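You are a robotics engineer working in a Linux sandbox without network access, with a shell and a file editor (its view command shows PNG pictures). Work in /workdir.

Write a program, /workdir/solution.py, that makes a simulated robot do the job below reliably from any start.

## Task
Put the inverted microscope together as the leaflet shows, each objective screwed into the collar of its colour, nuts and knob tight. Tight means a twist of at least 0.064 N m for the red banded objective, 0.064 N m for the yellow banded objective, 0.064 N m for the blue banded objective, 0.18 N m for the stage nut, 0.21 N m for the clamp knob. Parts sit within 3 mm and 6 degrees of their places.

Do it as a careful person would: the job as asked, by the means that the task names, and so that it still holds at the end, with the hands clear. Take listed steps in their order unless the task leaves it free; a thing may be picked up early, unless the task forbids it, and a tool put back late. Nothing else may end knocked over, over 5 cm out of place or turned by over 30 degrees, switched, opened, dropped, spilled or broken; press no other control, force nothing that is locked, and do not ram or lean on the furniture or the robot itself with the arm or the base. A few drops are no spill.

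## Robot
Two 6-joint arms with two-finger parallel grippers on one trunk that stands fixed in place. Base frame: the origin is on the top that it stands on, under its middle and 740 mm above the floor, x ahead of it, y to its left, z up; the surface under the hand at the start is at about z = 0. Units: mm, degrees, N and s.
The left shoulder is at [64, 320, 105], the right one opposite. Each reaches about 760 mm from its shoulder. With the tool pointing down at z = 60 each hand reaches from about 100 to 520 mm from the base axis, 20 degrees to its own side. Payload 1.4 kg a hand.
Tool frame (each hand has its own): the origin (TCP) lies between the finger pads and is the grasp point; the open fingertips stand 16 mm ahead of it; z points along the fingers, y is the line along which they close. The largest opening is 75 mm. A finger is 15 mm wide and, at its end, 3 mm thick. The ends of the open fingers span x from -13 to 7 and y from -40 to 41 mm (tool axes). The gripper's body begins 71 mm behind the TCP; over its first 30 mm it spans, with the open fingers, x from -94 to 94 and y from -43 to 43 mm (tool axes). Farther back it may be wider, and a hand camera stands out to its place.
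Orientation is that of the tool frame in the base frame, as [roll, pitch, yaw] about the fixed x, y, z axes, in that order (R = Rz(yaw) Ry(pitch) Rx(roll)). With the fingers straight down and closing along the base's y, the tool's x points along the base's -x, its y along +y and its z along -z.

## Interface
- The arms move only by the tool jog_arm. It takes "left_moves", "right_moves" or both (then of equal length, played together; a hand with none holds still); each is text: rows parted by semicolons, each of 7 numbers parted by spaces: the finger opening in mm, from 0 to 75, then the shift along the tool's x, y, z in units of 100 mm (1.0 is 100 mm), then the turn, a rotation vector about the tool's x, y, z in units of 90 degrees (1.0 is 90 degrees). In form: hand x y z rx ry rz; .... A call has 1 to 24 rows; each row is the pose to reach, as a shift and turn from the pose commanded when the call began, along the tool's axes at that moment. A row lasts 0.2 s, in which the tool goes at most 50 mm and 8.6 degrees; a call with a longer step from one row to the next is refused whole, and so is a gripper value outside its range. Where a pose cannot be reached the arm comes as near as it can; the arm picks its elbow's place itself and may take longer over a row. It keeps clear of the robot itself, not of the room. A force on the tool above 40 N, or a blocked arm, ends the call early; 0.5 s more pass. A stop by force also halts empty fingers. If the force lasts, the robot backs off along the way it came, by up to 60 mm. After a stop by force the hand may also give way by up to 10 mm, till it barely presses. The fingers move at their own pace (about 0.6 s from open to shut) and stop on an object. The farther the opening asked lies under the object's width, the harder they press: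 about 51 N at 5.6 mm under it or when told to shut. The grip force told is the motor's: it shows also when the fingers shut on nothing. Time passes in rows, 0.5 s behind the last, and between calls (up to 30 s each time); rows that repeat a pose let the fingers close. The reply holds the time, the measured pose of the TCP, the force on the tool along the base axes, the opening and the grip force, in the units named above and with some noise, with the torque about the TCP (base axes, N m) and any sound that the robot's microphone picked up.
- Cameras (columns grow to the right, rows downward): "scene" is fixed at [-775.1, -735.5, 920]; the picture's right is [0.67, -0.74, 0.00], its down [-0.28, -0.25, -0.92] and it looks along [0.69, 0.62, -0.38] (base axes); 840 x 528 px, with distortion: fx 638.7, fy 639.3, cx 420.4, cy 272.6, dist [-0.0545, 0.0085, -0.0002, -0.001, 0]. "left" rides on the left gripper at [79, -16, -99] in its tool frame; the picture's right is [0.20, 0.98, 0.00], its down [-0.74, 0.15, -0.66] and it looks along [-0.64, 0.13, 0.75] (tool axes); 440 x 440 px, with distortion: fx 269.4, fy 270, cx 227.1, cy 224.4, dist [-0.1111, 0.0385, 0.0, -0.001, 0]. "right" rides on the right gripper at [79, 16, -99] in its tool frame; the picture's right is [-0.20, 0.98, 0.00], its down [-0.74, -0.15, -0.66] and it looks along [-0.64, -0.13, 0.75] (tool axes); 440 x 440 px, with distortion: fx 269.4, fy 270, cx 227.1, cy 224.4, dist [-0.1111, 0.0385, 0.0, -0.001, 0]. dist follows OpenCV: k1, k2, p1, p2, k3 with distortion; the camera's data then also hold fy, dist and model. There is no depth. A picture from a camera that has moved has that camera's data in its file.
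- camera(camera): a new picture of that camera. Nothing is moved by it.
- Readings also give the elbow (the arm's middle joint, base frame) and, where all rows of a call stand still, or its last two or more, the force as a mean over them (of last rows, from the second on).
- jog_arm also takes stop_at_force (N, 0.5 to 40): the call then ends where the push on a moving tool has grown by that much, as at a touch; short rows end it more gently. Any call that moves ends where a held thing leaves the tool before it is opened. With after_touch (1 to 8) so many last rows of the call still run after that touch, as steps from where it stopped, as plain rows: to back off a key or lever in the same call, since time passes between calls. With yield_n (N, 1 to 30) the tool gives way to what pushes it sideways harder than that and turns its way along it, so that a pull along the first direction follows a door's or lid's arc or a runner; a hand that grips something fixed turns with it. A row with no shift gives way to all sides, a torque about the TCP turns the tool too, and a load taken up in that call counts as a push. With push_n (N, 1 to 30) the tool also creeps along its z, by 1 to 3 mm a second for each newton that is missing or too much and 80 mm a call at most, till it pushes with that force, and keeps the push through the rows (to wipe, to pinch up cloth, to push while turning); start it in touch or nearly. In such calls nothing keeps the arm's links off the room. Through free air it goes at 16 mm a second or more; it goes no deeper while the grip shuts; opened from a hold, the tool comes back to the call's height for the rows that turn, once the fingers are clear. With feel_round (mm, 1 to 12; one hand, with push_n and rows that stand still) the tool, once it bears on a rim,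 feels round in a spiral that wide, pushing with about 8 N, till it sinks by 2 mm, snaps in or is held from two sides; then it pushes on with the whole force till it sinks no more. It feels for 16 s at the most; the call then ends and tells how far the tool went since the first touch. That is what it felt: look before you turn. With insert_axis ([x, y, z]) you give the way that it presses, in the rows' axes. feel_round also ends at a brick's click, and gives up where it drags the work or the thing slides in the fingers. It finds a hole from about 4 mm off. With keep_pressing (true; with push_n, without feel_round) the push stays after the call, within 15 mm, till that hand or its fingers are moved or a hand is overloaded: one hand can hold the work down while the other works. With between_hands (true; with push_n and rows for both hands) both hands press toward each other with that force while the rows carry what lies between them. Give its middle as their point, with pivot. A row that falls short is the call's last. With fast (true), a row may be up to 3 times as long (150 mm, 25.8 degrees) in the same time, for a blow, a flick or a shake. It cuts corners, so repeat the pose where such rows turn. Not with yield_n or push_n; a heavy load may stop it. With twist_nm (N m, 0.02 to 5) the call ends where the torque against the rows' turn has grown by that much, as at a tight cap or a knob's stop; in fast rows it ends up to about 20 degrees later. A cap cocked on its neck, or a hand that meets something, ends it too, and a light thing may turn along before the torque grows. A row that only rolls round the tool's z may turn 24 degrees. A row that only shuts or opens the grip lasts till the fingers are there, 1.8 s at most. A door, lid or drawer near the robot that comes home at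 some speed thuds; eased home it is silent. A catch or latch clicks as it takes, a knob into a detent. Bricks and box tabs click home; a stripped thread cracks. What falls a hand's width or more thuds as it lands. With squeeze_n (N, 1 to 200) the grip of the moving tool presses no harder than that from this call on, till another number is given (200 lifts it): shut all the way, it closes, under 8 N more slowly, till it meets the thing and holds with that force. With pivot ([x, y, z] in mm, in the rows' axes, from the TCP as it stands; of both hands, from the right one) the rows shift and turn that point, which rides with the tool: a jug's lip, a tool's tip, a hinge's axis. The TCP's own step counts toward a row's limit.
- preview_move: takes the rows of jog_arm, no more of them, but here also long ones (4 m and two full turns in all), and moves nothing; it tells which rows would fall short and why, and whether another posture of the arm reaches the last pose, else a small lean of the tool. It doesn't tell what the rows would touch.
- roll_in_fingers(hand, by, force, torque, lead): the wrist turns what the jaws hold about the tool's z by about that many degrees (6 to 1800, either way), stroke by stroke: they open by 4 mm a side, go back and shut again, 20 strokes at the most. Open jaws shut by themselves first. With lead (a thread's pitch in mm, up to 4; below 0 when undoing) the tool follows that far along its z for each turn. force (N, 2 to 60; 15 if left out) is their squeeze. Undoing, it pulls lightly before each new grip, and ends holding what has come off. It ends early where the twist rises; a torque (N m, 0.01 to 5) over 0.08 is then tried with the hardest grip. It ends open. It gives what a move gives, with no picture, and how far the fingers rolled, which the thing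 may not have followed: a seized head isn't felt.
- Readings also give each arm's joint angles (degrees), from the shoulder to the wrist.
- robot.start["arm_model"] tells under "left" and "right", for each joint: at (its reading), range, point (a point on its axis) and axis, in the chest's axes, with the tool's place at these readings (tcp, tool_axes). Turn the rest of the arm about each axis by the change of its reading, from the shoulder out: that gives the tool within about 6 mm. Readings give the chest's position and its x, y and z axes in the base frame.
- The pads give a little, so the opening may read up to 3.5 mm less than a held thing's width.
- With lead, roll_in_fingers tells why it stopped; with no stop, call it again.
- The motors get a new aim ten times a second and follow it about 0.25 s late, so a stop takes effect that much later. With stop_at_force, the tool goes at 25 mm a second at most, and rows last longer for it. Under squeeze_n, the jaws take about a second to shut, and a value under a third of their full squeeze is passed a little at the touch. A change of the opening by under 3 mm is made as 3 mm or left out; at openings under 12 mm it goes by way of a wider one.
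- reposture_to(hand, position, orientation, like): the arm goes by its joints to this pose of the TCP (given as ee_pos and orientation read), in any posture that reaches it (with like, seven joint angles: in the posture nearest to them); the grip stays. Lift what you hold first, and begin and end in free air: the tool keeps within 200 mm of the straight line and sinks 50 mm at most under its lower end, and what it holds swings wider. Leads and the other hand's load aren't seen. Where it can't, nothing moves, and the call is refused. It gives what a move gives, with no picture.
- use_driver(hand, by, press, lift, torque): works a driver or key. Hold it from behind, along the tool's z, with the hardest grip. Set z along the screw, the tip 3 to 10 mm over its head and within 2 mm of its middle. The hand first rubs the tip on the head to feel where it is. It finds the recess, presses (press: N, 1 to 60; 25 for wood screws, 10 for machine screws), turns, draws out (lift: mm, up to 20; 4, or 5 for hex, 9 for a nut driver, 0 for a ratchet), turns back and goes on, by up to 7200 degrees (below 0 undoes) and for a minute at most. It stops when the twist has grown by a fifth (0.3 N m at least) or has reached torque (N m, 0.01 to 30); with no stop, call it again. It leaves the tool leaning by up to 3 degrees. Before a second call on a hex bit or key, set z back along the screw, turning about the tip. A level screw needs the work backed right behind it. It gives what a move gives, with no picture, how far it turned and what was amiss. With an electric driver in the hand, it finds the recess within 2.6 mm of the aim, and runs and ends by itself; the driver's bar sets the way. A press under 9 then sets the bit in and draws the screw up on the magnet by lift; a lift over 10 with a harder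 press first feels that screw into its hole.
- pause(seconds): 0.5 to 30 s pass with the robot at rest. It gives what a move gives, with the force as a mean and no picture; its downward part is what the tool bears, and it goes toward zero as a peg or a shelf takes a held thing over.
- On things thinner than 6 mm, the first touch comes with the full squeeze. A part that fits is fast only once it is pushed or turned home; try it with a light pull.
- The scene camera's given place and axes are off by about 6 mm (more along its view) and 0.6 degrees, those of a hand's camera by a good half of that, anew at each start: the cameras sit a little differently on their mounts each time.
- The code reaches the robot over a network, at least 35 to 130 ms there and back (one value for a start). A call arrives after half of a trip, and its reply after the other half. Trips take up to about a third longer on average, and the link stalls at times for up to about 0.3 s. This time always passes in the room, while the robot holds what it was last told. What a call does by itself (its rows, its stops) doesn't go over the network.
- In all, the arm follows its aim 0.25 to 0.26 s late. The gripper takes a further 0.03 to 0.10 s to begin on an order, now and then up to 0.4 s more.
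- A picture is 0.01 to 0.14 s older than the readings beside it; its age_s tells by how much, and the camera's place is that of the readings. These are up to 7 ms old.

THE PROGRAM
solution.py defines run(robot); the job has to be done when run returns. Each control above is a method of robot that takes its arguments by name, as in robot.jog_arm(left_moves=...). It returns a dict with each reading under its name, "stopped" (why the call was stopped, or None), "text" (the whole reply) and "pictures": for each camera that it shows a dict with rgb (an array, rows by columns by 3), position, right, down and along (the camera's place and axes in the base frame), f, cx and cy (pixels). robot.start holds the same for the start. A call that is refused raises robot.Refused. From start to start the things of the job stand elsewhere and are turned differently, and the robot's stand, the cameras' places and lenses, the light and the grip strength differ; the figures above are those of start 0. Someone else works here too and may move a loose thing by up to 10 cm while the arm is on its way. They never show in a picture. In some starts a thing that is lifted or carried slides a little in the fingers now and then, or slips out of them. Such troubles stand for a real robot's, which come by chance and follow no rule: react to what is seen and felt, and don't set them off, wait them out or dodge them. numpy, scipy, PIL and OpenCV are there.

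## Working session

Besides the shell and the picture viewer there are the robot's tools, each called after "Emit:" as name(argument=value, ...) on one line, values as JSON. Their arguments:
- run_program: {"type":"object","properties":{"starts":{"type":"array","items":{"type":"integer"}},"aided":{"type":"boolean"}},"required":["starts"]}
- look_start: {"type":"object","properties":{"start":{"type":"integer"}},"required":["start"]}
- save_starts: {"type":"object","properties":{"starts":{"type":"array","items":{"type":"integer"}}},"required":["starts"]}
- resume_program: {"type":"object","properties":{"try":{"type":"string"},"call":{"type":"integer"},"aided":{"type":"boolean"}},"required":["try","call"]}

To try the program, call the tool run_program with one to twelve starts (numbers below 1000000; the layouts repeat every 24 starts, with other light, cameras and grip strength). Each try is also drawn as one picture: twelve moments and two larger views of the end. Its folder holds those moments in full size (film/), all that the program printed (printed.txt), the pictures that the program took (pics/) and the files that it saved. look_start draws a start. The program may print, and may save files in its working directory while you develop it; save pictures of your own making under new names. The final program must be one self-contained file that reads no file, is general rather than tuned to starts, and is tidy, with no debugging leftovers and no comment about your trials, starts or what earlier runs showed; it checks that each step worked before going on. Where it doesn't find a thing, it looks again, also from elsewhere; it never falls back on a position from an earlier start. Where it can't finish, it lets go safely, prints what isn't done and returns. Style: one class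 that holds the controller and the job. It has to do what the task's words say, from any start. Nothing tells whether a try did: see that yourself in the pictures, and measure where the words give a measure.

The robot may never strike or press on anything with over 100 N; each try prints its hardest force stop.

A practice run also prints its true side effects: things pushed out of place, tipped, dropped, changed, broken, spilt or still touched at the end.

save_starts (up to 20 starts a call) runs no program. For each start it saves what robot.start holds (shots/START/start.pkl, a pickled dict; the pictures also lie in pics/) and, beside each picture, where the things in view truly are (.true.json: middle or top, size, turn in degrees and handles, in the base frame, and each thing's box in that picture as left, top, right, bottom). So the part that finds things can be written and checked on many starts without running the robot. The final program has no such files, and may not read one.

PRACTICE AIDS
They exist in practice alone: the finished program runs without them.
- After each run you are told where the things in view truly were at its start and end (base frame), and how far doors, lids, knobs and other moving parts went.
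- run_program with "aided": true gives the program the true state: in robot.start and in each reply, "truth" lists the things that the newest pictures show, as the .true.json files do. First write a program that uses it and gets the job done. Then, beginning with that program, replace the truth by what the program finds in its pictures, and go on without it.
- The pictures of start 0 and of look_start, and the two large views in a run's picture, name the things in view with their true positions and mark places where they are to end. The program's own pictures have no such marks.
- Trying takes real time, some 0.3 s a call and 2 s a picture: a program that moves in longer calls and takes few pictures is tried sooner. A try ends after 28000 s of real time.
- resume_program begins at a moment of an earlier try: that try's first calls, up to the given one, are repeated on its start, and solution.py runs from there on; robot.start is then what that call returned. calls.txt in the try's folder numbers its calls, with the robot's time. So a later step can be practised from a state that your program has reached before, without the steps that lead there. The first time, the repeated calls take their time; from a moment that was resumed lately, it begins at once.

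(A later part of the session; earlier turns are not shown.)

```bash
cd /workdir && ls && wc -l src/*.py dev/*.py && cat src/a_head.py
```

```text
dev
pics
runs
shots
solution.py
src
start0
v
   541 src/a_head.py
   458 src/b_see.py
   239 src/c_move.py
   351 src/d_job.py
    19 dev/arcs.py
    60 dev/base.py
    35 dev/data0.py
    17 dev/e1.py
    72 dev/e2.py
    39 dev/e3.py
    10 dev/e4.py
    11 dev/ed.py
    65 dev/fing.py
    45 dev/fitd.py
     3 dev/fix1.py
   128 dev/geo.py
     2 dev/go.py
    28 dev/kin.py
    29 dev/kin2.py
     5 dev/kin3.py
    25 dev/lay.py
    11 dev/mont.py
    43 dev/off.py
    13 dev/ov.py
    66 dev/parts0.py
    32 dev/parts1.py
    25 dev/pick.py
    29 dev/res.py
    18 dev/s1.py
    18 dev/s2.py
    24 dev/sfm.py
    51 dev/sfm2.py
    24 dev/sfm3.py
    24 dev/stand0.py
    38 dev/stand1.py
    23 dev/stand2.py
    17 dev/t1.py
    18 dev/t10.py
    18 dev/t11.py
    16 dev/t2.py
    18 dev/t3.py
     5 dev/t4.py
    28 dev/t5.py
    18 dev/t6.py
    12 dev/t7.py
     5 dev/t8.py
    10 dev/t9.py
    52 dev/tail.py
    14 dev/x.py
     8 dev/zoom.py
  2860 total
"""Puts the inverted microscope together as its leaflet shows.

The hand cameras are matched against models of the stand, the parts and the
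fingers. One Kalman filter turns those matches into the poses of all things and
into the errors of both arms, so every picture also improves the calibration.
Lengths are in mm and angles in degrees; poses are 4 x 4 matrices.
"""
from types import SimpleNamespace as Record

import cv2
import numpy as np
from scipy.sparse.csgraph import shortest_path
from scipy.spatial import cKDTree
from scipy.spatial.transform import Rotation

X, Y, Z = np.eye(3)


# ---------------------------------------------------------------- poses

def pose(place=(0, 0, 0), turn=(0, 0, 0)):
    """Pose from a position and a rotation vector; both may be stacks."""
    place, turn = np.broadcast_arrays(np.asarray(place, float), np.asarray(turn, float))
    out = np.zeros(place.shape[:-1] + (4, 4))
    out[..., :3, :3] = Rotation.from_rotvec(np.radians(turn).reshape(-1, 3)).as_matrix().reshape(place.shape + (3,))
    out[..., :3, 3] = place
    out[..., 3, 3] = 1
    return out


def spin(axis, angle):
    return pose(turn=np.multiply.outer(angle, axis))


def shift(axis, length):
    return pose(np.multiply.outer(length, axis))


def twist(six):
    return pose(six[..., :3], six[..., 3:])


def untwist(frame):
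    turn = Rotation.from_matrix(frame[..., :3, :3].reshape(-1, 3, 3)).as_rotvec(degrees=True)
    return np.concatenate([frame[..., :3, 3], turn.reshape(frame.shape[:-2] + (3,))], -1)


def inverse(frame):
    return np.linalg.inv(frame)


def carry(frame, points):
    """Points given in a frame, expressed in the frame's parent."""
    return np.asarray(points, float) @ np.swapaxes(frame[..., :3, :3], -1, -2) + frame[..., None, :3, 3]


def norm(vectors):
    return np.linalg.norm(vectors, axis=-1)


def unit(vectors):
    return vectors / np.maximum(norm(vectors), 1e-9)[..., None]


def screws(frame):
    """World motions (velocity at the origin, turn) for 1 mm or 1 degree along each axis of a frame."""
    axes = frame[:3, :3]
    return np.block([[axes, np.cross(frame[:3, 3], np.radians(axes).T).T], [0 * axes, np.radians(axes)]])


def grid(*ranges):
    return np.stack(np.meshgrid(*ranges, indexing='ij'), -1).reshape(-1, len(ranges))


# ---------------------------------------------------------------- models

# Colour of each material against the table's: log red/green, log blue/green and
# log brightness, then the spread of the hue and of the brightness.
COLOURS = np.array([
    [0., 0., -.05, .05, .35],
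    [.02, -.01, -.05, .07, .55],
    [.06, -.08, 0., .045, .5],
    [.02, 0., -1.25, .12, .45],
    [.9, -.06, -.7, .4, .6],
    [.22, -1.1, -.1, .45, .6],
    [-.45, .5, -.5, .27, .6],
    [.27, -.85, -.45, .35, .6],
    [-.65, -.48, -.7, .3, .7],
    [-.9, .02, -.55, .3, .5],
    [.48, .05, -.2, .22, .6]])
TABLE, STEEL, CREAM, BLACK, RED, YELLOW, BLUE, BRASS, GREEN, TEAL, PINK = range(len(COLOURS))
SOFT = 'no sharp edge'


def lathe(*profile, frame=np.eye(4), solid=True):
    """A turned body. The profile runs up its outside and down its inside: (radius, height, material onward)."""
    origin, (across, along, axis) = frame[:3, 3], frame[:3, :3].T
    cones = [[*origin, *axis, *a[:2], *b[:2], a[2]] for a, b in zip(profile, profile[1:])]
    arcs = [[*origin + axis * z, *across * r, *along * r] for r, z, *rest in profile if r and SOFT not in rest]
    radii, heights = np.array([point[:2] for point in profile]).T
    middle = frame @ shift(Z, (heights.max() + heights.min()) / 2)
    return dict(cones=cones, arcs=arcs, solids=[[*inverse(middle)[:3].flat, radii.max(), 0, np.ptp(heights) / 2]] * solid)


def corners(x0, x1, y, z):
    return np.array([(x0, -y, z), (x1, -y, z), (x1, y, z), (x0, y, z)], float)


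def band(first, second, material, edges=''):
    """Four faces between two rings of corners, with edges on the first ring (a), the second (b) or between (c)."""
    a, b = np.roll(first, -1, 0), np.roll(second, -1, 0)
    ends = dict(a=np.c_[first, a], b=np.c_[second, b], c=np.c_[first, second])
    return dict(quads=np.c_[first, a, b, second, [material] * 4], lines=[line for key in edges for line in ends[key]])


def block(x0, x1, y, z0, z1, material, edges='abc', hole=None, solid=True):
    """A box, with an upright rectangular hole (half length, half width) if one is given."""
    top, x = corners(x0, x1, y, z1), (x0 + x1) / 2
    dx, dy = hole or (0, 0)
    mouth = corners(x - dx, x + dx, dy, z1)
    pieces = [band(corners(x0, x1, y, z0), top, material, edges), band(top, mouth, material, 'b' * bool(hole))]
    if hole:
        pieces.append(band(mouth, corners(x - dx, x + dx, dy, z0), material))
    box = [*pose((-x, 0, -(z0 + z1) / 2))[:3].flat, (x1 - x0) / 2, y, (z1 - z0) / 2]
    return merged(*pieces, dict(solids=[box] * solid))


def merged(*pieces):
    widths = dict(cones=11, quads=13, arcs=9, lines=6, solids=15)
    return {key: np.array([row for piece in pieces for row in piece.get(key, ())], float).reshape(-1, width)
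            for key, width in widths.items()}


def model(*pieces):
    """Faces (cones, quads), edges (arcs, lines), solids to keep clear of, and a ball round it all."""
    body = Record(**merged(*pieces))
    ends = np.r_[body.cones[:, [0, 1, 2, 3, 4, 5, 6, 7]], body.cones[:, [0, 1, 2, 3, 4, 5, 8, 9]]]
    points = np.r_[ends[:, :3] + ends[:, 3:6] * ends[:, 7:], body.quads[:, :12].reshape(-1, 3)]
    reach = np.r_[ends[:, 6], np.zeros(4 * len(body.quads))]
    body.centre = (points.min(0) + points.max(0)) / 2
    body.radius = (norm(points - body.centre) + reach).max()
    return body


def edge_points(body, eye, density):
    """Points, tangents and curve numbers of a model's edges and outlines, about `density` to a radian of view."""
    walls = body.cones[body.cones[:, 9] > body.cones[:, 7]]
    origin, axis, (r0, z0, r1, z1) = walls[:, :3], walls[:, 3:6], walls[:, 6:10].T[..., None]
    height = ((eye - origin) * axis).sum(1, keepdims=True)
    toward = eye - origin - axis * height
    cos = np.clip((r0 + (r1 - r0) * (height - z0) / (z1 - z0)) / (norm(toward)[:, None] + 1e-6), -1, 1)
    lines = [body.lines]
    for side in (1, -1):
        out = unit(toward) * cos + side * np.cross(axis, unit(toward)) * np.sqrt(1 - cos ** 2)
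        lines.append(np.c_[origin + axis * z0 + out * r0, origin + axis * z1 + out * r1][abs(cos[:, 0]) < .99])
    lines = np.vstack(lines)
    curves = np.r_[body.arcs, np.c_[lines[:, :3], lines[:, 3:] - lines[:, :3], 0 * lines[:, :3]]]
    is_arc = np.arange(len(curves)) < len(body.arcs)
    length = norm(curves[:, 3:6]) * np.where(is_arc, 2 * np.pi, 1)
    counts = np.clip(np.round(length * density / norm(curves[:, :3] - eye)), 0, 70).astype(int)
    curve = np.repeat(np.arange(len(curves)), counts)
    t = ((np.arange(len(curve)) - (np.cumsum(counts) - counts)[curve] + .5) / counts[curve])[:, None]
    start, u, v = np.split(curves[curve], 3, axis=1)
    cos, sin, is_arc = np.cos(2 * np.pi * t), np.sin(2 * np.pi * t), is_arc[curve, None]
    return start + np.where(is_arc, u * cos + v * sin, u * t), unit(np.where(is_arc, v * cos - u * sin, u)), curve


def hits(body, eye, rays):
    """Distance to the first face of a model along each ray, and that face's material."""
    with np.errstate(all='ignore'):
        axis, offset, (r0, z0, r1, z1) = body.cones[:, 3:6], eye - body.cones[:, :3], body.cones[:, 6:10].T
        height, climb = (offset * axis).sum(1), rays @ axis.T
        ee, ed, dd = (offset ** 2).sum(1) - height ** 2, rays @ offset.T - climb * height, 1 - climb ** 2
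        slope = (r1 - r0) / (z1 - z0)
        radius = r0 + slope * (height - z0)
        a, b = dd - (slope * climb) ** 2, ed - radius * slope * climb
        root = np.sqrt(b * b - a * (ee - radius ** 2) - .05 * abs(a))
        flat = (z0 - height) / climb
        r = np.sqrt(ee + 2 * flat * ed + flat ** 2 * dd)
        cones = np.where((z0 == z1) & ((r - r0) * (r - r1) <= 0) & (flat > 0), flat, np.inf)
        for t in ((-b - root) / a, (root - b) / a):
            z = height + t * climb
            cones = np.where(((z - z0) * (z - z1) <= 0) & (t > 0) & (t < cones), t, cones)
        quad = body.quads[:, :12].reshape(-1, 4, 3) - eye
        normal = np.cross(quad[:, 2] - quad[:, 0], quad[:, 3] - quad[:, 1])
        t = (quad[:, 0] * normal).sum(1) / (rays @ normal.T)
        side = [rays @ np.cross(quad[:, i - 1], quad[:, i]).T for i in range(4)]
        within = (np.minimum.reduce(side) >= -1e-6) | (np.maximum.reduce(side) <= 1e-6)
        depths = np.c_[cones, np.where(within & (t > 0), t, np.inf)]
    return depths.min(1), np.r_[body.cones[:, 10], body.quads[:, 12]].astype(int)[depths.argmin(1)]


TUBES = [pose((-138.9, y, 121.5), -25 * Y) for y in (32, -32)]
STUDS = [(-67.5, 62), (67.5, -62)]
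LAMP_RING = shift(X, -112.5)
COLLARS = {RED: spin(Z, 180) @ shift(X, 28), YELLOW: spin(Z, 60) @ shift(X, 28), BLUE: spin(Z, -60) @ shift(X, 28)}


def stand_model():
    """The stand, seen from the middle of its four posts; x points from the eyepiece tubes to the pillar's socket."""
    pieces = [block(-155.1, 140.7, 75, 0, 44, CREAM, ''), block(-149.1, 134.7, 69, 44, 50, CREAM, ''),
              lathe((19.85, 50, STEEL, SOFT), (19.85, 52.2, STEEL), (0, 52.2), frame=shift(X, 28)),
              block(22, 34, 4, 52, 62.3, STEEL), block(90.8, 134.4, 25.8, 50, 99.8, CREAM, hole=(13.15, 16.16)),
              block(-150, -97, 59.6, 50, 77, CREAM, ''), block(-106, -97, 59.6, 77, 106, CREAM, ''),
              band(corners(-150, -97, 59.6, 77), corners(-98, -97, 59.6, 107), CREAM)]
    for side, x, tube in zip((1, -1), (-149.1, 134.7), TUBES):
        rounding = dict(solid=False)
        pieces += [
            lathe((6, -147, CREAM, SOFT), (6, 132, SOFT), frame=pose((0, 69 * side, 44), 90 * Y), **rounding),
            lathe((6, -67, CREAM, SOFT), (6, 67, SOFT), frame=pose((x, 0, 44), 90 * X), **rounding),
            lathe((14.86, -31.7, BLACK), (14.86, 0, BLACK), (11.7, 0, BLACK), (11.7, -25, BLACK, SOFT), (0, -25), frame=tube),
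            lathe((18.9, 75, BLACK), (18.9, 87.2, BLACK), (0, 87.2), frame=pose((-67.6, 0, 28), -90 * side * X)),
            dict(lines=[(-140, 75.2 * side, z, 125, 75.2 * side, z) for z in (8, 10.9)])]
    pieces += [lathe((6.95, 50, STEEL), (6.95, 110, STEEL), (0, 110), frame=pose((x, y, 0)))
               for x in (67.5, -67.5) for y in (62, -62)]
    pieces += [lathe((3, 110, STEEL, SOFT), (3, 131.3, STEEL, SOFT), (0, 132), frame=pose((x, y, 0))) for x, y in STUDS]
    return model(*pieces)


def finger_model(side):
    """One finger in the tool's axes, with its pad at y = 0."""
    def ring(z, far, thick):
        return np.array([(6.6, 0, z), (6.6, side * thick, z), (far, side * thick, z), (far, side * (8 - z) / 18, z)])

    rings = [ring(15.5, -3.5, 2.3), ring(-12.5, -28.7, 7.1), ring(-56, -68.3, 25.3), ring(-64, -75, 25.3)]
    lines = np.array([(6.6, 2.92, 12, 6.6, 6.68, -9), (6.9, 8.37, -16, 6.6, 23.71, -52),
                      (-10.05, -.29, 8, -58.22, 2.77, -45)])
    return model(*[band(a, b, BLACK) for a, b in zip(rings, rings[1:])], dict(lines=lines * ([1, side, 1] * 2)))


def objective_model(height, colour):
    return model(lathe((8.2, 0, BRASS), (8.2, 5, STEEL, SOFT), (11.3, 5, STEEL), (11.2, height - 14, colour),
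                       (11.2, height - 8, STEEL), (11.2, height - 7.2, STEEL, SOFT), (4.9, height, STEEL),
                       (2.7, height, BLACK), (0, height)))


def nut_model(radius, height, material):
    ribs = radius + .38
    return model(lathe((radius - 6, 0, material), (radius - 6, 4, material, SOFT), (radius, 4, material),
                       (ribs, 4.8, material, SOFT), (ribs, height - .8, material, SOFT), (radius, height, material),
                       (3, height, BLACK), (0, height)))


def leaflet_model():
    """The board on its easel, with the dark patch of its last drawing. It leans back along x."""
    board = shift(Z, 4.4) @ spin(Y, -60)
    sheet, patch = carry(board, corners(0, 302, 210.3, 0)), carry(board @ shift(Y, -146.5), corners(20, 72.2, 27.3, .9))
    return model(dict(quads=[[*sheet.flat, CREAM], [*patch.flat, BLACK]],
                      lines=np.r_[np.c_[sheet, np.roll(sheet, 1, 0)], np.c_[patch, np.roll(patch, 1, 0)]],
                      solids=[[*inverse(board @ pose((151, 0, -20)))[:3].flat, 158, 218, 25],
                              [*pose((-110, 0, -20))[:3].flat, 90, 210, 20]]))


FINGERS = [finger_model(1), finger_model(-1)]
PALM = model(block(-94, 8, 70, -110, -62, BLACK, ''), band(corners(-94, 8, 70, -62), corners(-94, 8, 0, -62), BLACK))
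MODELS = {
    'stand': stand_model(),
    'leaflet': leaflet_model(),
    'nosepiece': model(
        lathe((42.75, 0, STEEL), (42.75, 6.1, STEEL), (0, 6.1)),
        lathe((10.6, 6.1, BLACK), (10.6, 25, BLACK), (0, 25)),
        *[lathe((14.2, 6.1, colour), (14.2, 12.75, colour), (9.24, 12.75, colour), (9.24, 6.1), frame=frame)
          for colour, frame in COLLARS.items()]),
    'red objective': objective_model(33, RED),
    'yellow objective': objective_model(39, YELLOW),
    'blue objective': objective_model(45, BLUE),
    'stage plate': model(
        band(corners(-80, 80, 75, 0), corners(-80, 80, 75, 10), BLACK, 'abc'),
        band(corners(-80, 80, 75, 10), corners(-30, 30, 30, 10), BLACK),
        lathe((45, 10, BLACK, SOFT), (24.3, 10, BLACK), (22, 7, BLACK, SOFT), (22, 0), solid=False),
        *[lathe((3.6, 10, BLACK), (3.6, 0, SOFT), frame=pose((x, y, 0)), solid=False) for x, y in STUDS],
        dict(solids=block(-80, 80, 75, 0, 10, BLACK)['solids'])),
    'stage nut': nut_model(13, 14, BRASS),
    'dish ring': model(lathe((21.6, 0, STEEL), (21.6, 7, STEEL, SOFT), (29, 7, STEEL), (29, 17, STEEL), (18.8, 17, STEEL),
                             (18, 12, STEEL, SOFT), (13.85, 12, STEEL), (13.85, 0))),
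    'culture dish': model(lathe((17.6, 1.2, PINK), (17.6, 6.1, PINK), (0, 6.1)),
                          dict(solids=lathe((17.5, 0, PINK), (17.5, 13))['solids'])),
< truncated lines 338-342 >
...              block(-17.85, 17.85, 19.7, 0, 22, CREAM, hole=(8.2, 11.2))),
    'clamp knob': nut_model(16, 16, BLACK),
    'condenser': model(lathe((11.7, 0, BLACK), (14.75, 3.8, BLACK, SOFT), (14.75, 7.4, STEEL), (14.75, 10.75, BLACK),
                             (14.75, 36.2, BLACK, SOFT), (19.85, 36.2, BLACK), (19.85, 48, BLACK), (16.3, 48, BLACK),
                             (16.3, 42.3, BLACK, SOFT), (10.75, 42.3, STEEL), (0, 42.3))),
    'light filter': model(lathe((15.35, 0, GREEN), (15.85, 1, GREEN, SOFT), (15.85, 12.5, GREEN, SOFT),
                                (15.5, 13.4, GREEN), (12.8, 13.9, GREEN), (0, 13.9))),
    'lamp housing': model(lathe((24.75, 0, TEAL), (24.75, 43.8, TEAL), (18.9, 50, TEAL), (0, 50))),
    'eyepiece': model(lathe((11.3, 0, STEEL), (11.3, 22, BLACK, SOFT), (14.9, 22, BLACK), (14.9, 32.2, STEEL),
                            (14.9, 34.6, BLACK), (14.9, 44, BLACK), (12.4, 44, BLACK, SOFT), (12.4, 53, BLACK, SOFT),
                            (11.6, 54, BLACK), (7.9, 54, STEEL), (0, 54))),
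    'eyecup': model(lathe((16.4, 0, BLACK), (16.4, 12, BLACK, SOFT), (19, 14.4, BLACK), (19, 20, BLACK),
                          (15.5, 20, BLACK, SOFT), (14.3, 18.2, BLACK), (13, 12, BLACK, SOFT), (13, .7))),
}


# ---------------------------------------------------------------- the arms

# Each joint's place in the frame before it, and its axis: heading, shoulder,
# elbow, wrist pitch, wrist side, roll.
JOINTS = [((0, 0, 0), Z), ((20, 0, 105), Y), ((0, 0, 264), Y), ((-60, 0, 245), Y), ((0, 0, 74), -X), ((0, 0, 0), Z)]
TOOL = pose((44, 0, 165.9))
LIMITS = np.array([(-140, 140), (-86, 116), (5, 172), (-86, 86), (-85, 85), (-115, 115)])
MIDDLE = np.array([0, 20, 90, 60, 0, 0])

# An arm's errors, as slices of its share of the filter's state: a small shift
# and turn ahead of each joint and of the tool, each joint's gain, bend and
# sag, the camera's mount, each joint's play, and the drift that none of these explain.
LINKS = slice(0, 42)
GAIN, BEND, SAG, MOUNT, PLAY, DRIFT = (slice(first, first + 6) for first in range(42, 78, 6))
ARM_SPREAD = np.r_[
    [0] * 6, (.5, .5, .5, .15, 2, .15), (.5, .5, .5, .15, 2, .15), (.5, .5, .5, .15, 2, .15),
    (.5, .5, .5, 2, .15, .15), (.5, .5, .5, .15, .15, 2), (.5, .5, .5, .15, .15, .15),
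    [1.] * 6, [.3] * 6, (0, .3, .3, .3, 0, 0), (3, 3, 4, .25, .25, .25),
    (.14, .04, .04, .06, .1, .1), (.33, .33, .33, .1, .1, .1)]
# All places are reckoned from the left arm's foot, so the right one's takes up the errors of both.
FOOT_SPREAD = {'left': (0, 0, 3, 1, 1, 0), 'right': (22, 4, 3, 1, 1, 3)}


def chain(base, joints, errors=np.zeros(len(ARM_SPREAD))):
    """Frames of the six joints and of the tool. Joints or errors may be stacks."""
    offset = (joints - MIDDLE) / 100
    lean = np.sin(np.radians(np.cumsum(joints * [0, 1, 1, 1, 0, 0], -1)))
    load = np.cumsum(lean[..., ::-1] * [0, 0, .3, .5, .5, 0], -1)[..., ::-1]
    joints = joints + errors[..., GAIN] * offset + errors[..., BEND] * offset ** 2 + errors[..., SAG] * load + errors[..., PLAY]
    slips = twist(errors[..., LINKS].reshape(errors.shape[:-1] + (7, 6)))
    frames = [base]
    for i, (place, axis) in enumerate(JOINTS):
        frames.append(frames[-1] @ pose(place) @ slips[..., i, :, :] @ spin(axis, joints[..., i]))
    return frames[1:] + [frames[-1] @ TOOL @ slips[..., 6, :, :] @ twist(errors[..., DRIFT])]


def solve(base, tool):
    """Joint angles for tool poses, and how many degrees they have to spare (below zero: out of reach)."""
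    wrist = inverse(base) @ tool @ inverse(TOOL)
    place = wrist[..., :3, 3]
    heading = np.degrees(np.arctan2(place[..., 1], place[..., 0]))
    axes = spin(Z, -heading) @ wrist
    pitch = np.arctan2(axes[..., 0, 2], axes[..., 2, 2]) % (2 * np.pi)
    side = np.degrees(np.arcsin(np.clip(axes[..., 1, 2], -1, 1)))
    roll = np.degrees(np.arctan2(-axes[..., 0, 1] * np.cos(pitch) + axes[..., 2, 1] * np.sin(pitch),
                                 axes[..., 0, 0] * np.cos(pitch) - axes[..., 2, 0] * np.sin(pitch)))
    out, up = axes[..., 0, 3] - 20 - 74 * np.sin(pitch), axes[..., 2, 3] - 105 - 74 * np.cos(pitch)
    upper, fore = 264, np.hypot(60, 245)
    bend = np.arccos(np.clip((out ** 2 + up ** 2 - upper ** 2 - fore ** 2) / (2 * upper * fore), -1, 1))
    shoulder = np.degrees(np.arctan2(out, up) - np.arctan2(fore * np.sin(bend), upper + fore * np.cos(bend)))
    elbow = np.degrees(bend + np.arctan2(60, 245))
    joints = np.stack([heading, shoulder, elbow, np.degrees(pitch) - shoulder - elbow, side, roll], -1)
    spare = np.minimum(joints - LIMITS[:, 0], LIMITS[:, 1] - joints).min(-1)
    return joints, np.minimum(spare, np.degrees(bend) - 15)


def finger_balls():
    """Balls (x, y, z, radius) that fill the finger on the +y side, with its pad at y = 0."""
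    balls = []
    for z in (14.3, 11, 7, 2.5, -3, -9, -16, -25, -36, -52):
        radius = np.interp(-z, (-15.5, 12.5, 56), (2.3, 7.1, 25.3)) / 2
        far = -3.5 + .9 * (z - 15.5) + radius
        balls += [(x, radius, z, radius) for x in np.linspace(6.6 - radius, far, 2 + int((6.6 - far) / (3.5 + 1.5 * radius)))]
    return np.array(balls)


FINGER_BALLS = finger_balls()
PALM_BALLS = np.array([(x, y, -84, 21) for x in (-74, -44, -12) for y in (-26, 0, 26)]
                      + [(-44, 0, -120, 38), (-44, 0, -160, 38), (10, 0, -112, 22), (44, 0, -112, 22), (76, 0, -108, 20)])
# Balls of the links: the joint whose frame carries each, its place there and its radius.
LINK_BALLS = np.array([(0, 0, 0, 25, 50), (0, 0, 0, 65, 45)] + [(1, 0, 0, z, 42) for z in range(0, 265, 44)]
                      + [(2, -60, 0, z, 40) for z in range(20, 246, 45)] + [(3, 0, 0, 37, 40), (3, 0, 0, 74, 40)], float)
TRUNK = np.array([(0, 0, z, 55) for z in range(0, 500, 40)], float)


def hand_balls(gap, camera):
    finger = FINGER_BALLS + [0, gap / 2, 0, 0]
    return np.r_[finger, finger * [1, -1, 1, 1], PALM_BALLS, [[*camera[:3, 3], 20]]]


def cover(body, frame):
    """Small balls along the edges of a model at a pose."""
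    points = edge_points(body, np.array([300., 200, 300]), 60)[0]
    return np.pad(carry(frame, points[::len(points) // 60 + 1]), ((0, 0), (0, 1)), constant_values=1)


def link_balls(frames):
    return np.concatenate([carry(frames[joint], LINK_BALLS[LINK_BALLS[:, 0] == joint, 1:4]) for joint in range(4)], -2)


def between(points, radii, balls):
    """Least room between stacks of balls and other balls."""
    squares = ((points ** 2).sum(-1)[..., None] + (balls[..., None, :, :3] ** 2).sum(-1)
               - 2 * points @ np.swapaxes(balls[..., :3], -1, -2))
    return (np.sqrt(abs(squares)) - radii[:, None] - balls[..., None, :, 3]).min((-1, -2))


# ---------------------------------------------------------------- pictures

def project(view, points):
    """Pixels of points given in the camera's frame."""
    depth = np.maximum(points[..., 2], 1)
    x, y = points[..., 0] / depth, points[..., 1] / depth
    r = np.minimum(x * x + y * y, 2.5)
    k1, k2, p1, p2 = view.distortion[:4].tolist()
    (fx, _, cx), (_, fy, cy) = view.lens[:2].tolist()
    scale = 1 + (k1 + k2 * r) * r + 2 * (p1 * y + p2 * x)
    return np.stack([(x * scale + p2 * r) * fx + cx, (y * scale + p1 * r) * fy + cy], -1)


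def rays_of(view, pixels):
    flat = cv2.undistortPoints(np.asarray(pixels, float).reshape(-1, 1, 2), view.lens, view.distortion)[:, 0]
    return unit(np.c_[flat, np.ones(len(flat))])


def in_picture(view, pixels):
    return ((pixels > 4) & (pixels < np.array(view.image.shape[1::-1]) - 5)).all(-1)


def sample(image, pixels):
    pixels = pixels.astype(np.float32)
    return cv2.remap(image, pixels[..., 0], pixels[..., 1], cv2.INTER_CUBIC, borderMode=cv2.BORDER_REPLICATE)


def cast(scene, rays):
    """Depth, material and owner of what each ray from the camera meets. The scene lists (model, pose in the camera)."""
    depth, material, owner = np.full(len(rays), np.inf), np.full(len(rays), TABLE), np.full(len(rays), -1)
    for index, (body, frame) in enumerate(scene):
        centre = carry(frame, [body.centre])[0]
        spare = centre @ centre - body.radius ** 2
        near = np.flatnonzero(rays @ centre > (np.sqrt(spare) if spare > 0 else -np.inf))
        if len(near):
            distance, found = hits(body, inverse(frame)[:3, 3], rays[near] @ frame[:3, :3])
            first = distance < depth[near]
            depth[near[first]], material[near[first]], owner[near[first]] = distance[first], found[first], index
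    return depth, material, owner


def subset(record, keep):
    return Record(**{key: value[keep] for key, value in vars(record).items()})


def trace(view, scene, subjects, spacing=4., aside=2., framed=True):
    """The edge points of some of a scene's things that the camera should see, with the materials on both sides."""
    focal, parts = view.lens[0, 0], []
    for index in subjects:
        body, frame = scene[index]
        local, tangent, curve = edge_points(body, inverse(frame)[:3, 3], focal / spacing)
        parts.append((local, carry(frame, local), tangent @ frame[:3, :3].T, curve + 1000 * index))
    local, point, tangent, curve = map(np.concatenate, zip(*parts))
    pixel, distance = project(view, point), norm(point)
    along = project(view, point + .1 * tangent) - pixel
    edges = Record(local=local, point=point, pixel=pixel, normal=unit(along)[:, ::-1] * [1, -1], curve=curve, owner=curve // 1000)
    edges = subset(edges, (point[:, 2] > 20) & (norm(along) * distance > .025 * focal) & (in_picture(view, pixel) | (not framed)))
    edges = subset(edges, cast(scene, unit(edges.point))[0] > norm(edges.point) - .8)
    step = np.c_[edges.normal, 0 * edges.curve] * edges.point[:, 2:] * aside / focal
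    depth, material, owner = (x.reshape(2, -1).T for x in cast(scene, unit(np.r_[edges.point - step, edges.point + step])))
    edges.sides = material
    covered = (owner != edges.owner[:, None]) & (depth < norm(edges.point)[:, None] - 5)
    return subset(edges, ~covered.any(1))


def colour_steps(edges):
    """The change of log colour to expect across each edge."""
    red, blue, light = COLOURS[:, :3].T
    colours = np.c_[red, 0 * red, blue] + (light - (red + blue) / 3)[:, None]
    return colours[edges.sides[:, 1]] - colours[edges.sides[:, 0]]


def elbow_room(edges):
    """Pixels from each edge point to the next parallel edge that could be taken for it, backward and forward."""
    a, b = cKDTree(edges.pixel).query_pairs(9, output_type='ndarray').T
    a, b = np.r_[a, b], np.r_[b, a]
    strong, apart, normal = norm(colour_steps(edges)) > .5, edges.pixel[b] - edges.pixel[a], edges.normal[a]
    across = (apart * normal).sum(1)
    rival = ((edges.curve[a] != edges.curve[b]) & (abs((normal * edges.normal[b]).sum(1)) > .9)
             & (norm(apart) ** 2 - across ** 2 < 6) & ~strong[a])
    room = np.full((len(strong), 2), 99.)
    np.minimum.at(room, (a[rival], (across[rival] > 0).astype(int)), abs(across[rival]))
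    return room


def measure(view, edges, pixel, reach, room=None):
    """Offset along the normal to the likeliest edge in the picture, and a weight from 0 (none) to 1 (clear)."""
    steps = np.arange(-reach - 1, reach + 1.01, .5)
    line = pixel[:, None] + edges.normal[:, None] * steps[:, None]
    profile = sum(sample(view.image, line + edges.normal[:, None, ::-1] * [k, -k]) for k in (-1.2, 0, 1.2)) / 3
    slope, expected = profile[:, 2:] - profile[:, :-2], colour_steps(edges)
    signed = (slope * unit(expected)[:, None]).sum(2)
    strength = np.where(norm(expected)[:, None] > .5, np.maximum(signed, 0), norm(slope)) / np.sqrt(3) / view.grain
    before, here, after, steps = strength[:, :-2], strength[:, 1:-1], strength[:, 2:], steps[2:-2]
    peak = (here >= before) & (here > after) & (here > 1) & in_picture(view, line[:, 2:-2])
    if room is not None:
        peak &= (steps > -room[:, :1] / 2) & (steps < room[:, 1:] / 2)
    merit = peak * np.sqrt(np.minimum(here, 12)) * np.exp(-.5 * (steps / (.6 * reach)) ** 2)
    best = np.arange(len(pixel)), merit.argmax(1)
    fine = .25 * (before - after)[best] / np.minimum((before + after - 2 * here)[best], -1e-6)
    return np.where(merit[best] > 0, steps[best[1]] + fine, reach), np.minimum(here[best] / 5, 1) * (merit[best] > 0)


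def hues(image):
    """Log red/green, log blue/green and log brightness of each pixel."""
    logs = np.log(cv2.GaussianBlur(image, (0, 0), .7) + 8)
    return np.dstack([logs[..., 0] - logs[..., 1], logs[..., 2] - logs[..., 1], np.log(np.exp(logs).mean(2))])


def likeness(view, slack):
    """Maps of how well each pixel, or one within `slack`, shows each material and each of eight edge directions."""
    if slack not in view.maps:
        tone = hues(view.image) - view.table
        maps = [1 / (1 + (((tone[..., :2] - colour[:2]) ** 2).sum(2) / colour[3] ** 2
                          + ((tone[..., 2] - colour[2]) / colour[4]) ** 2) ** 2 / 6) for colour in COLOURS.astype(np.float32)]
        smooth = cv2.GaussianBlur(view.image, (0, 0), .6)
        across, down = (cv2.Sobel(smooth, cv2.CV_32F, *order, scale=1 / 8) for order in ((1, 0), (0, 1)))
        pixels = np.dstack(np.meshgrid(*map(np.arange, view.image.shape[1::-1])))
        for angle in np.arange(8) * np.pi / 8:
            cos, sin = float(np.cos(angle)), float(np.sin(angle))
            steep = norm(across * cos + down * sin)
            crest = np.all([steep >= sample(steep, pixels + [k * cos, k * sin]) for k in (1, -1)], 0)
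            clear = (steep - 1.3 * norm(down * cos - across * sin)) / view.grain
            maps.append(crest * np.clip(clear / 1.5 - .2, 0, 1))
        disc = cv2.getStructuringElement(cv2.MORPH_ELLIPSE, (2 * slack + 1,) * 2)
        maps[len(COLOURS):] = [cv2.dilate(m, disc) for m in maps[len(COLOURS):]]
        view.maps[slack] = np.array([cv2.GaussianBlur(m, (0, 0), .5 * slack) for m in maps], np.float32)
    return view.maps[slack]


def rate(view, edges, frames, slack):
    """How well traced edges agree with the picture at each of many poses in the camera, from 0 to 1."""
    maps = likeness(view, slack)
    pixel = project(view, carry(frames, edges.local).astype(np.float32))
    shown = in_picture(view, pixel)

    def read(layer, where):
        u, v = np.clip(where + .5, 0, np.array(maps.shape[:0:-1]) - 1).astype(int).transpose(2, 0, 1)
        return maps[layer, v, u], view.open[v, u]

    direction = np.round(np.arctan2(edges.normal[:, 1], edges.normal[:, 0]) * 8 / np.pi).astype(int) % 8
    edge, free = read(direction + len(COLOURS), pixel)
    colour = [read(edges.sides[:, i], pixel + k * (slack + 1) * edges.normal)[0] for i, k in enumerate((-1, 1))]
    weight = np.where(edges.sides[:, 0] == edges.sides[:, 1], .4, 1)
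    seen = weight * shown * free
    agreement = (.15 + .85 * edge) * (.1 + .9 * colour[0]) ** .5 * (.1 + .9 * colour[1]) ** .5
    return (agreement * seen).sum(1) / (.75 * seen.sum(1) + .25 * weight.sum() + 2)
```

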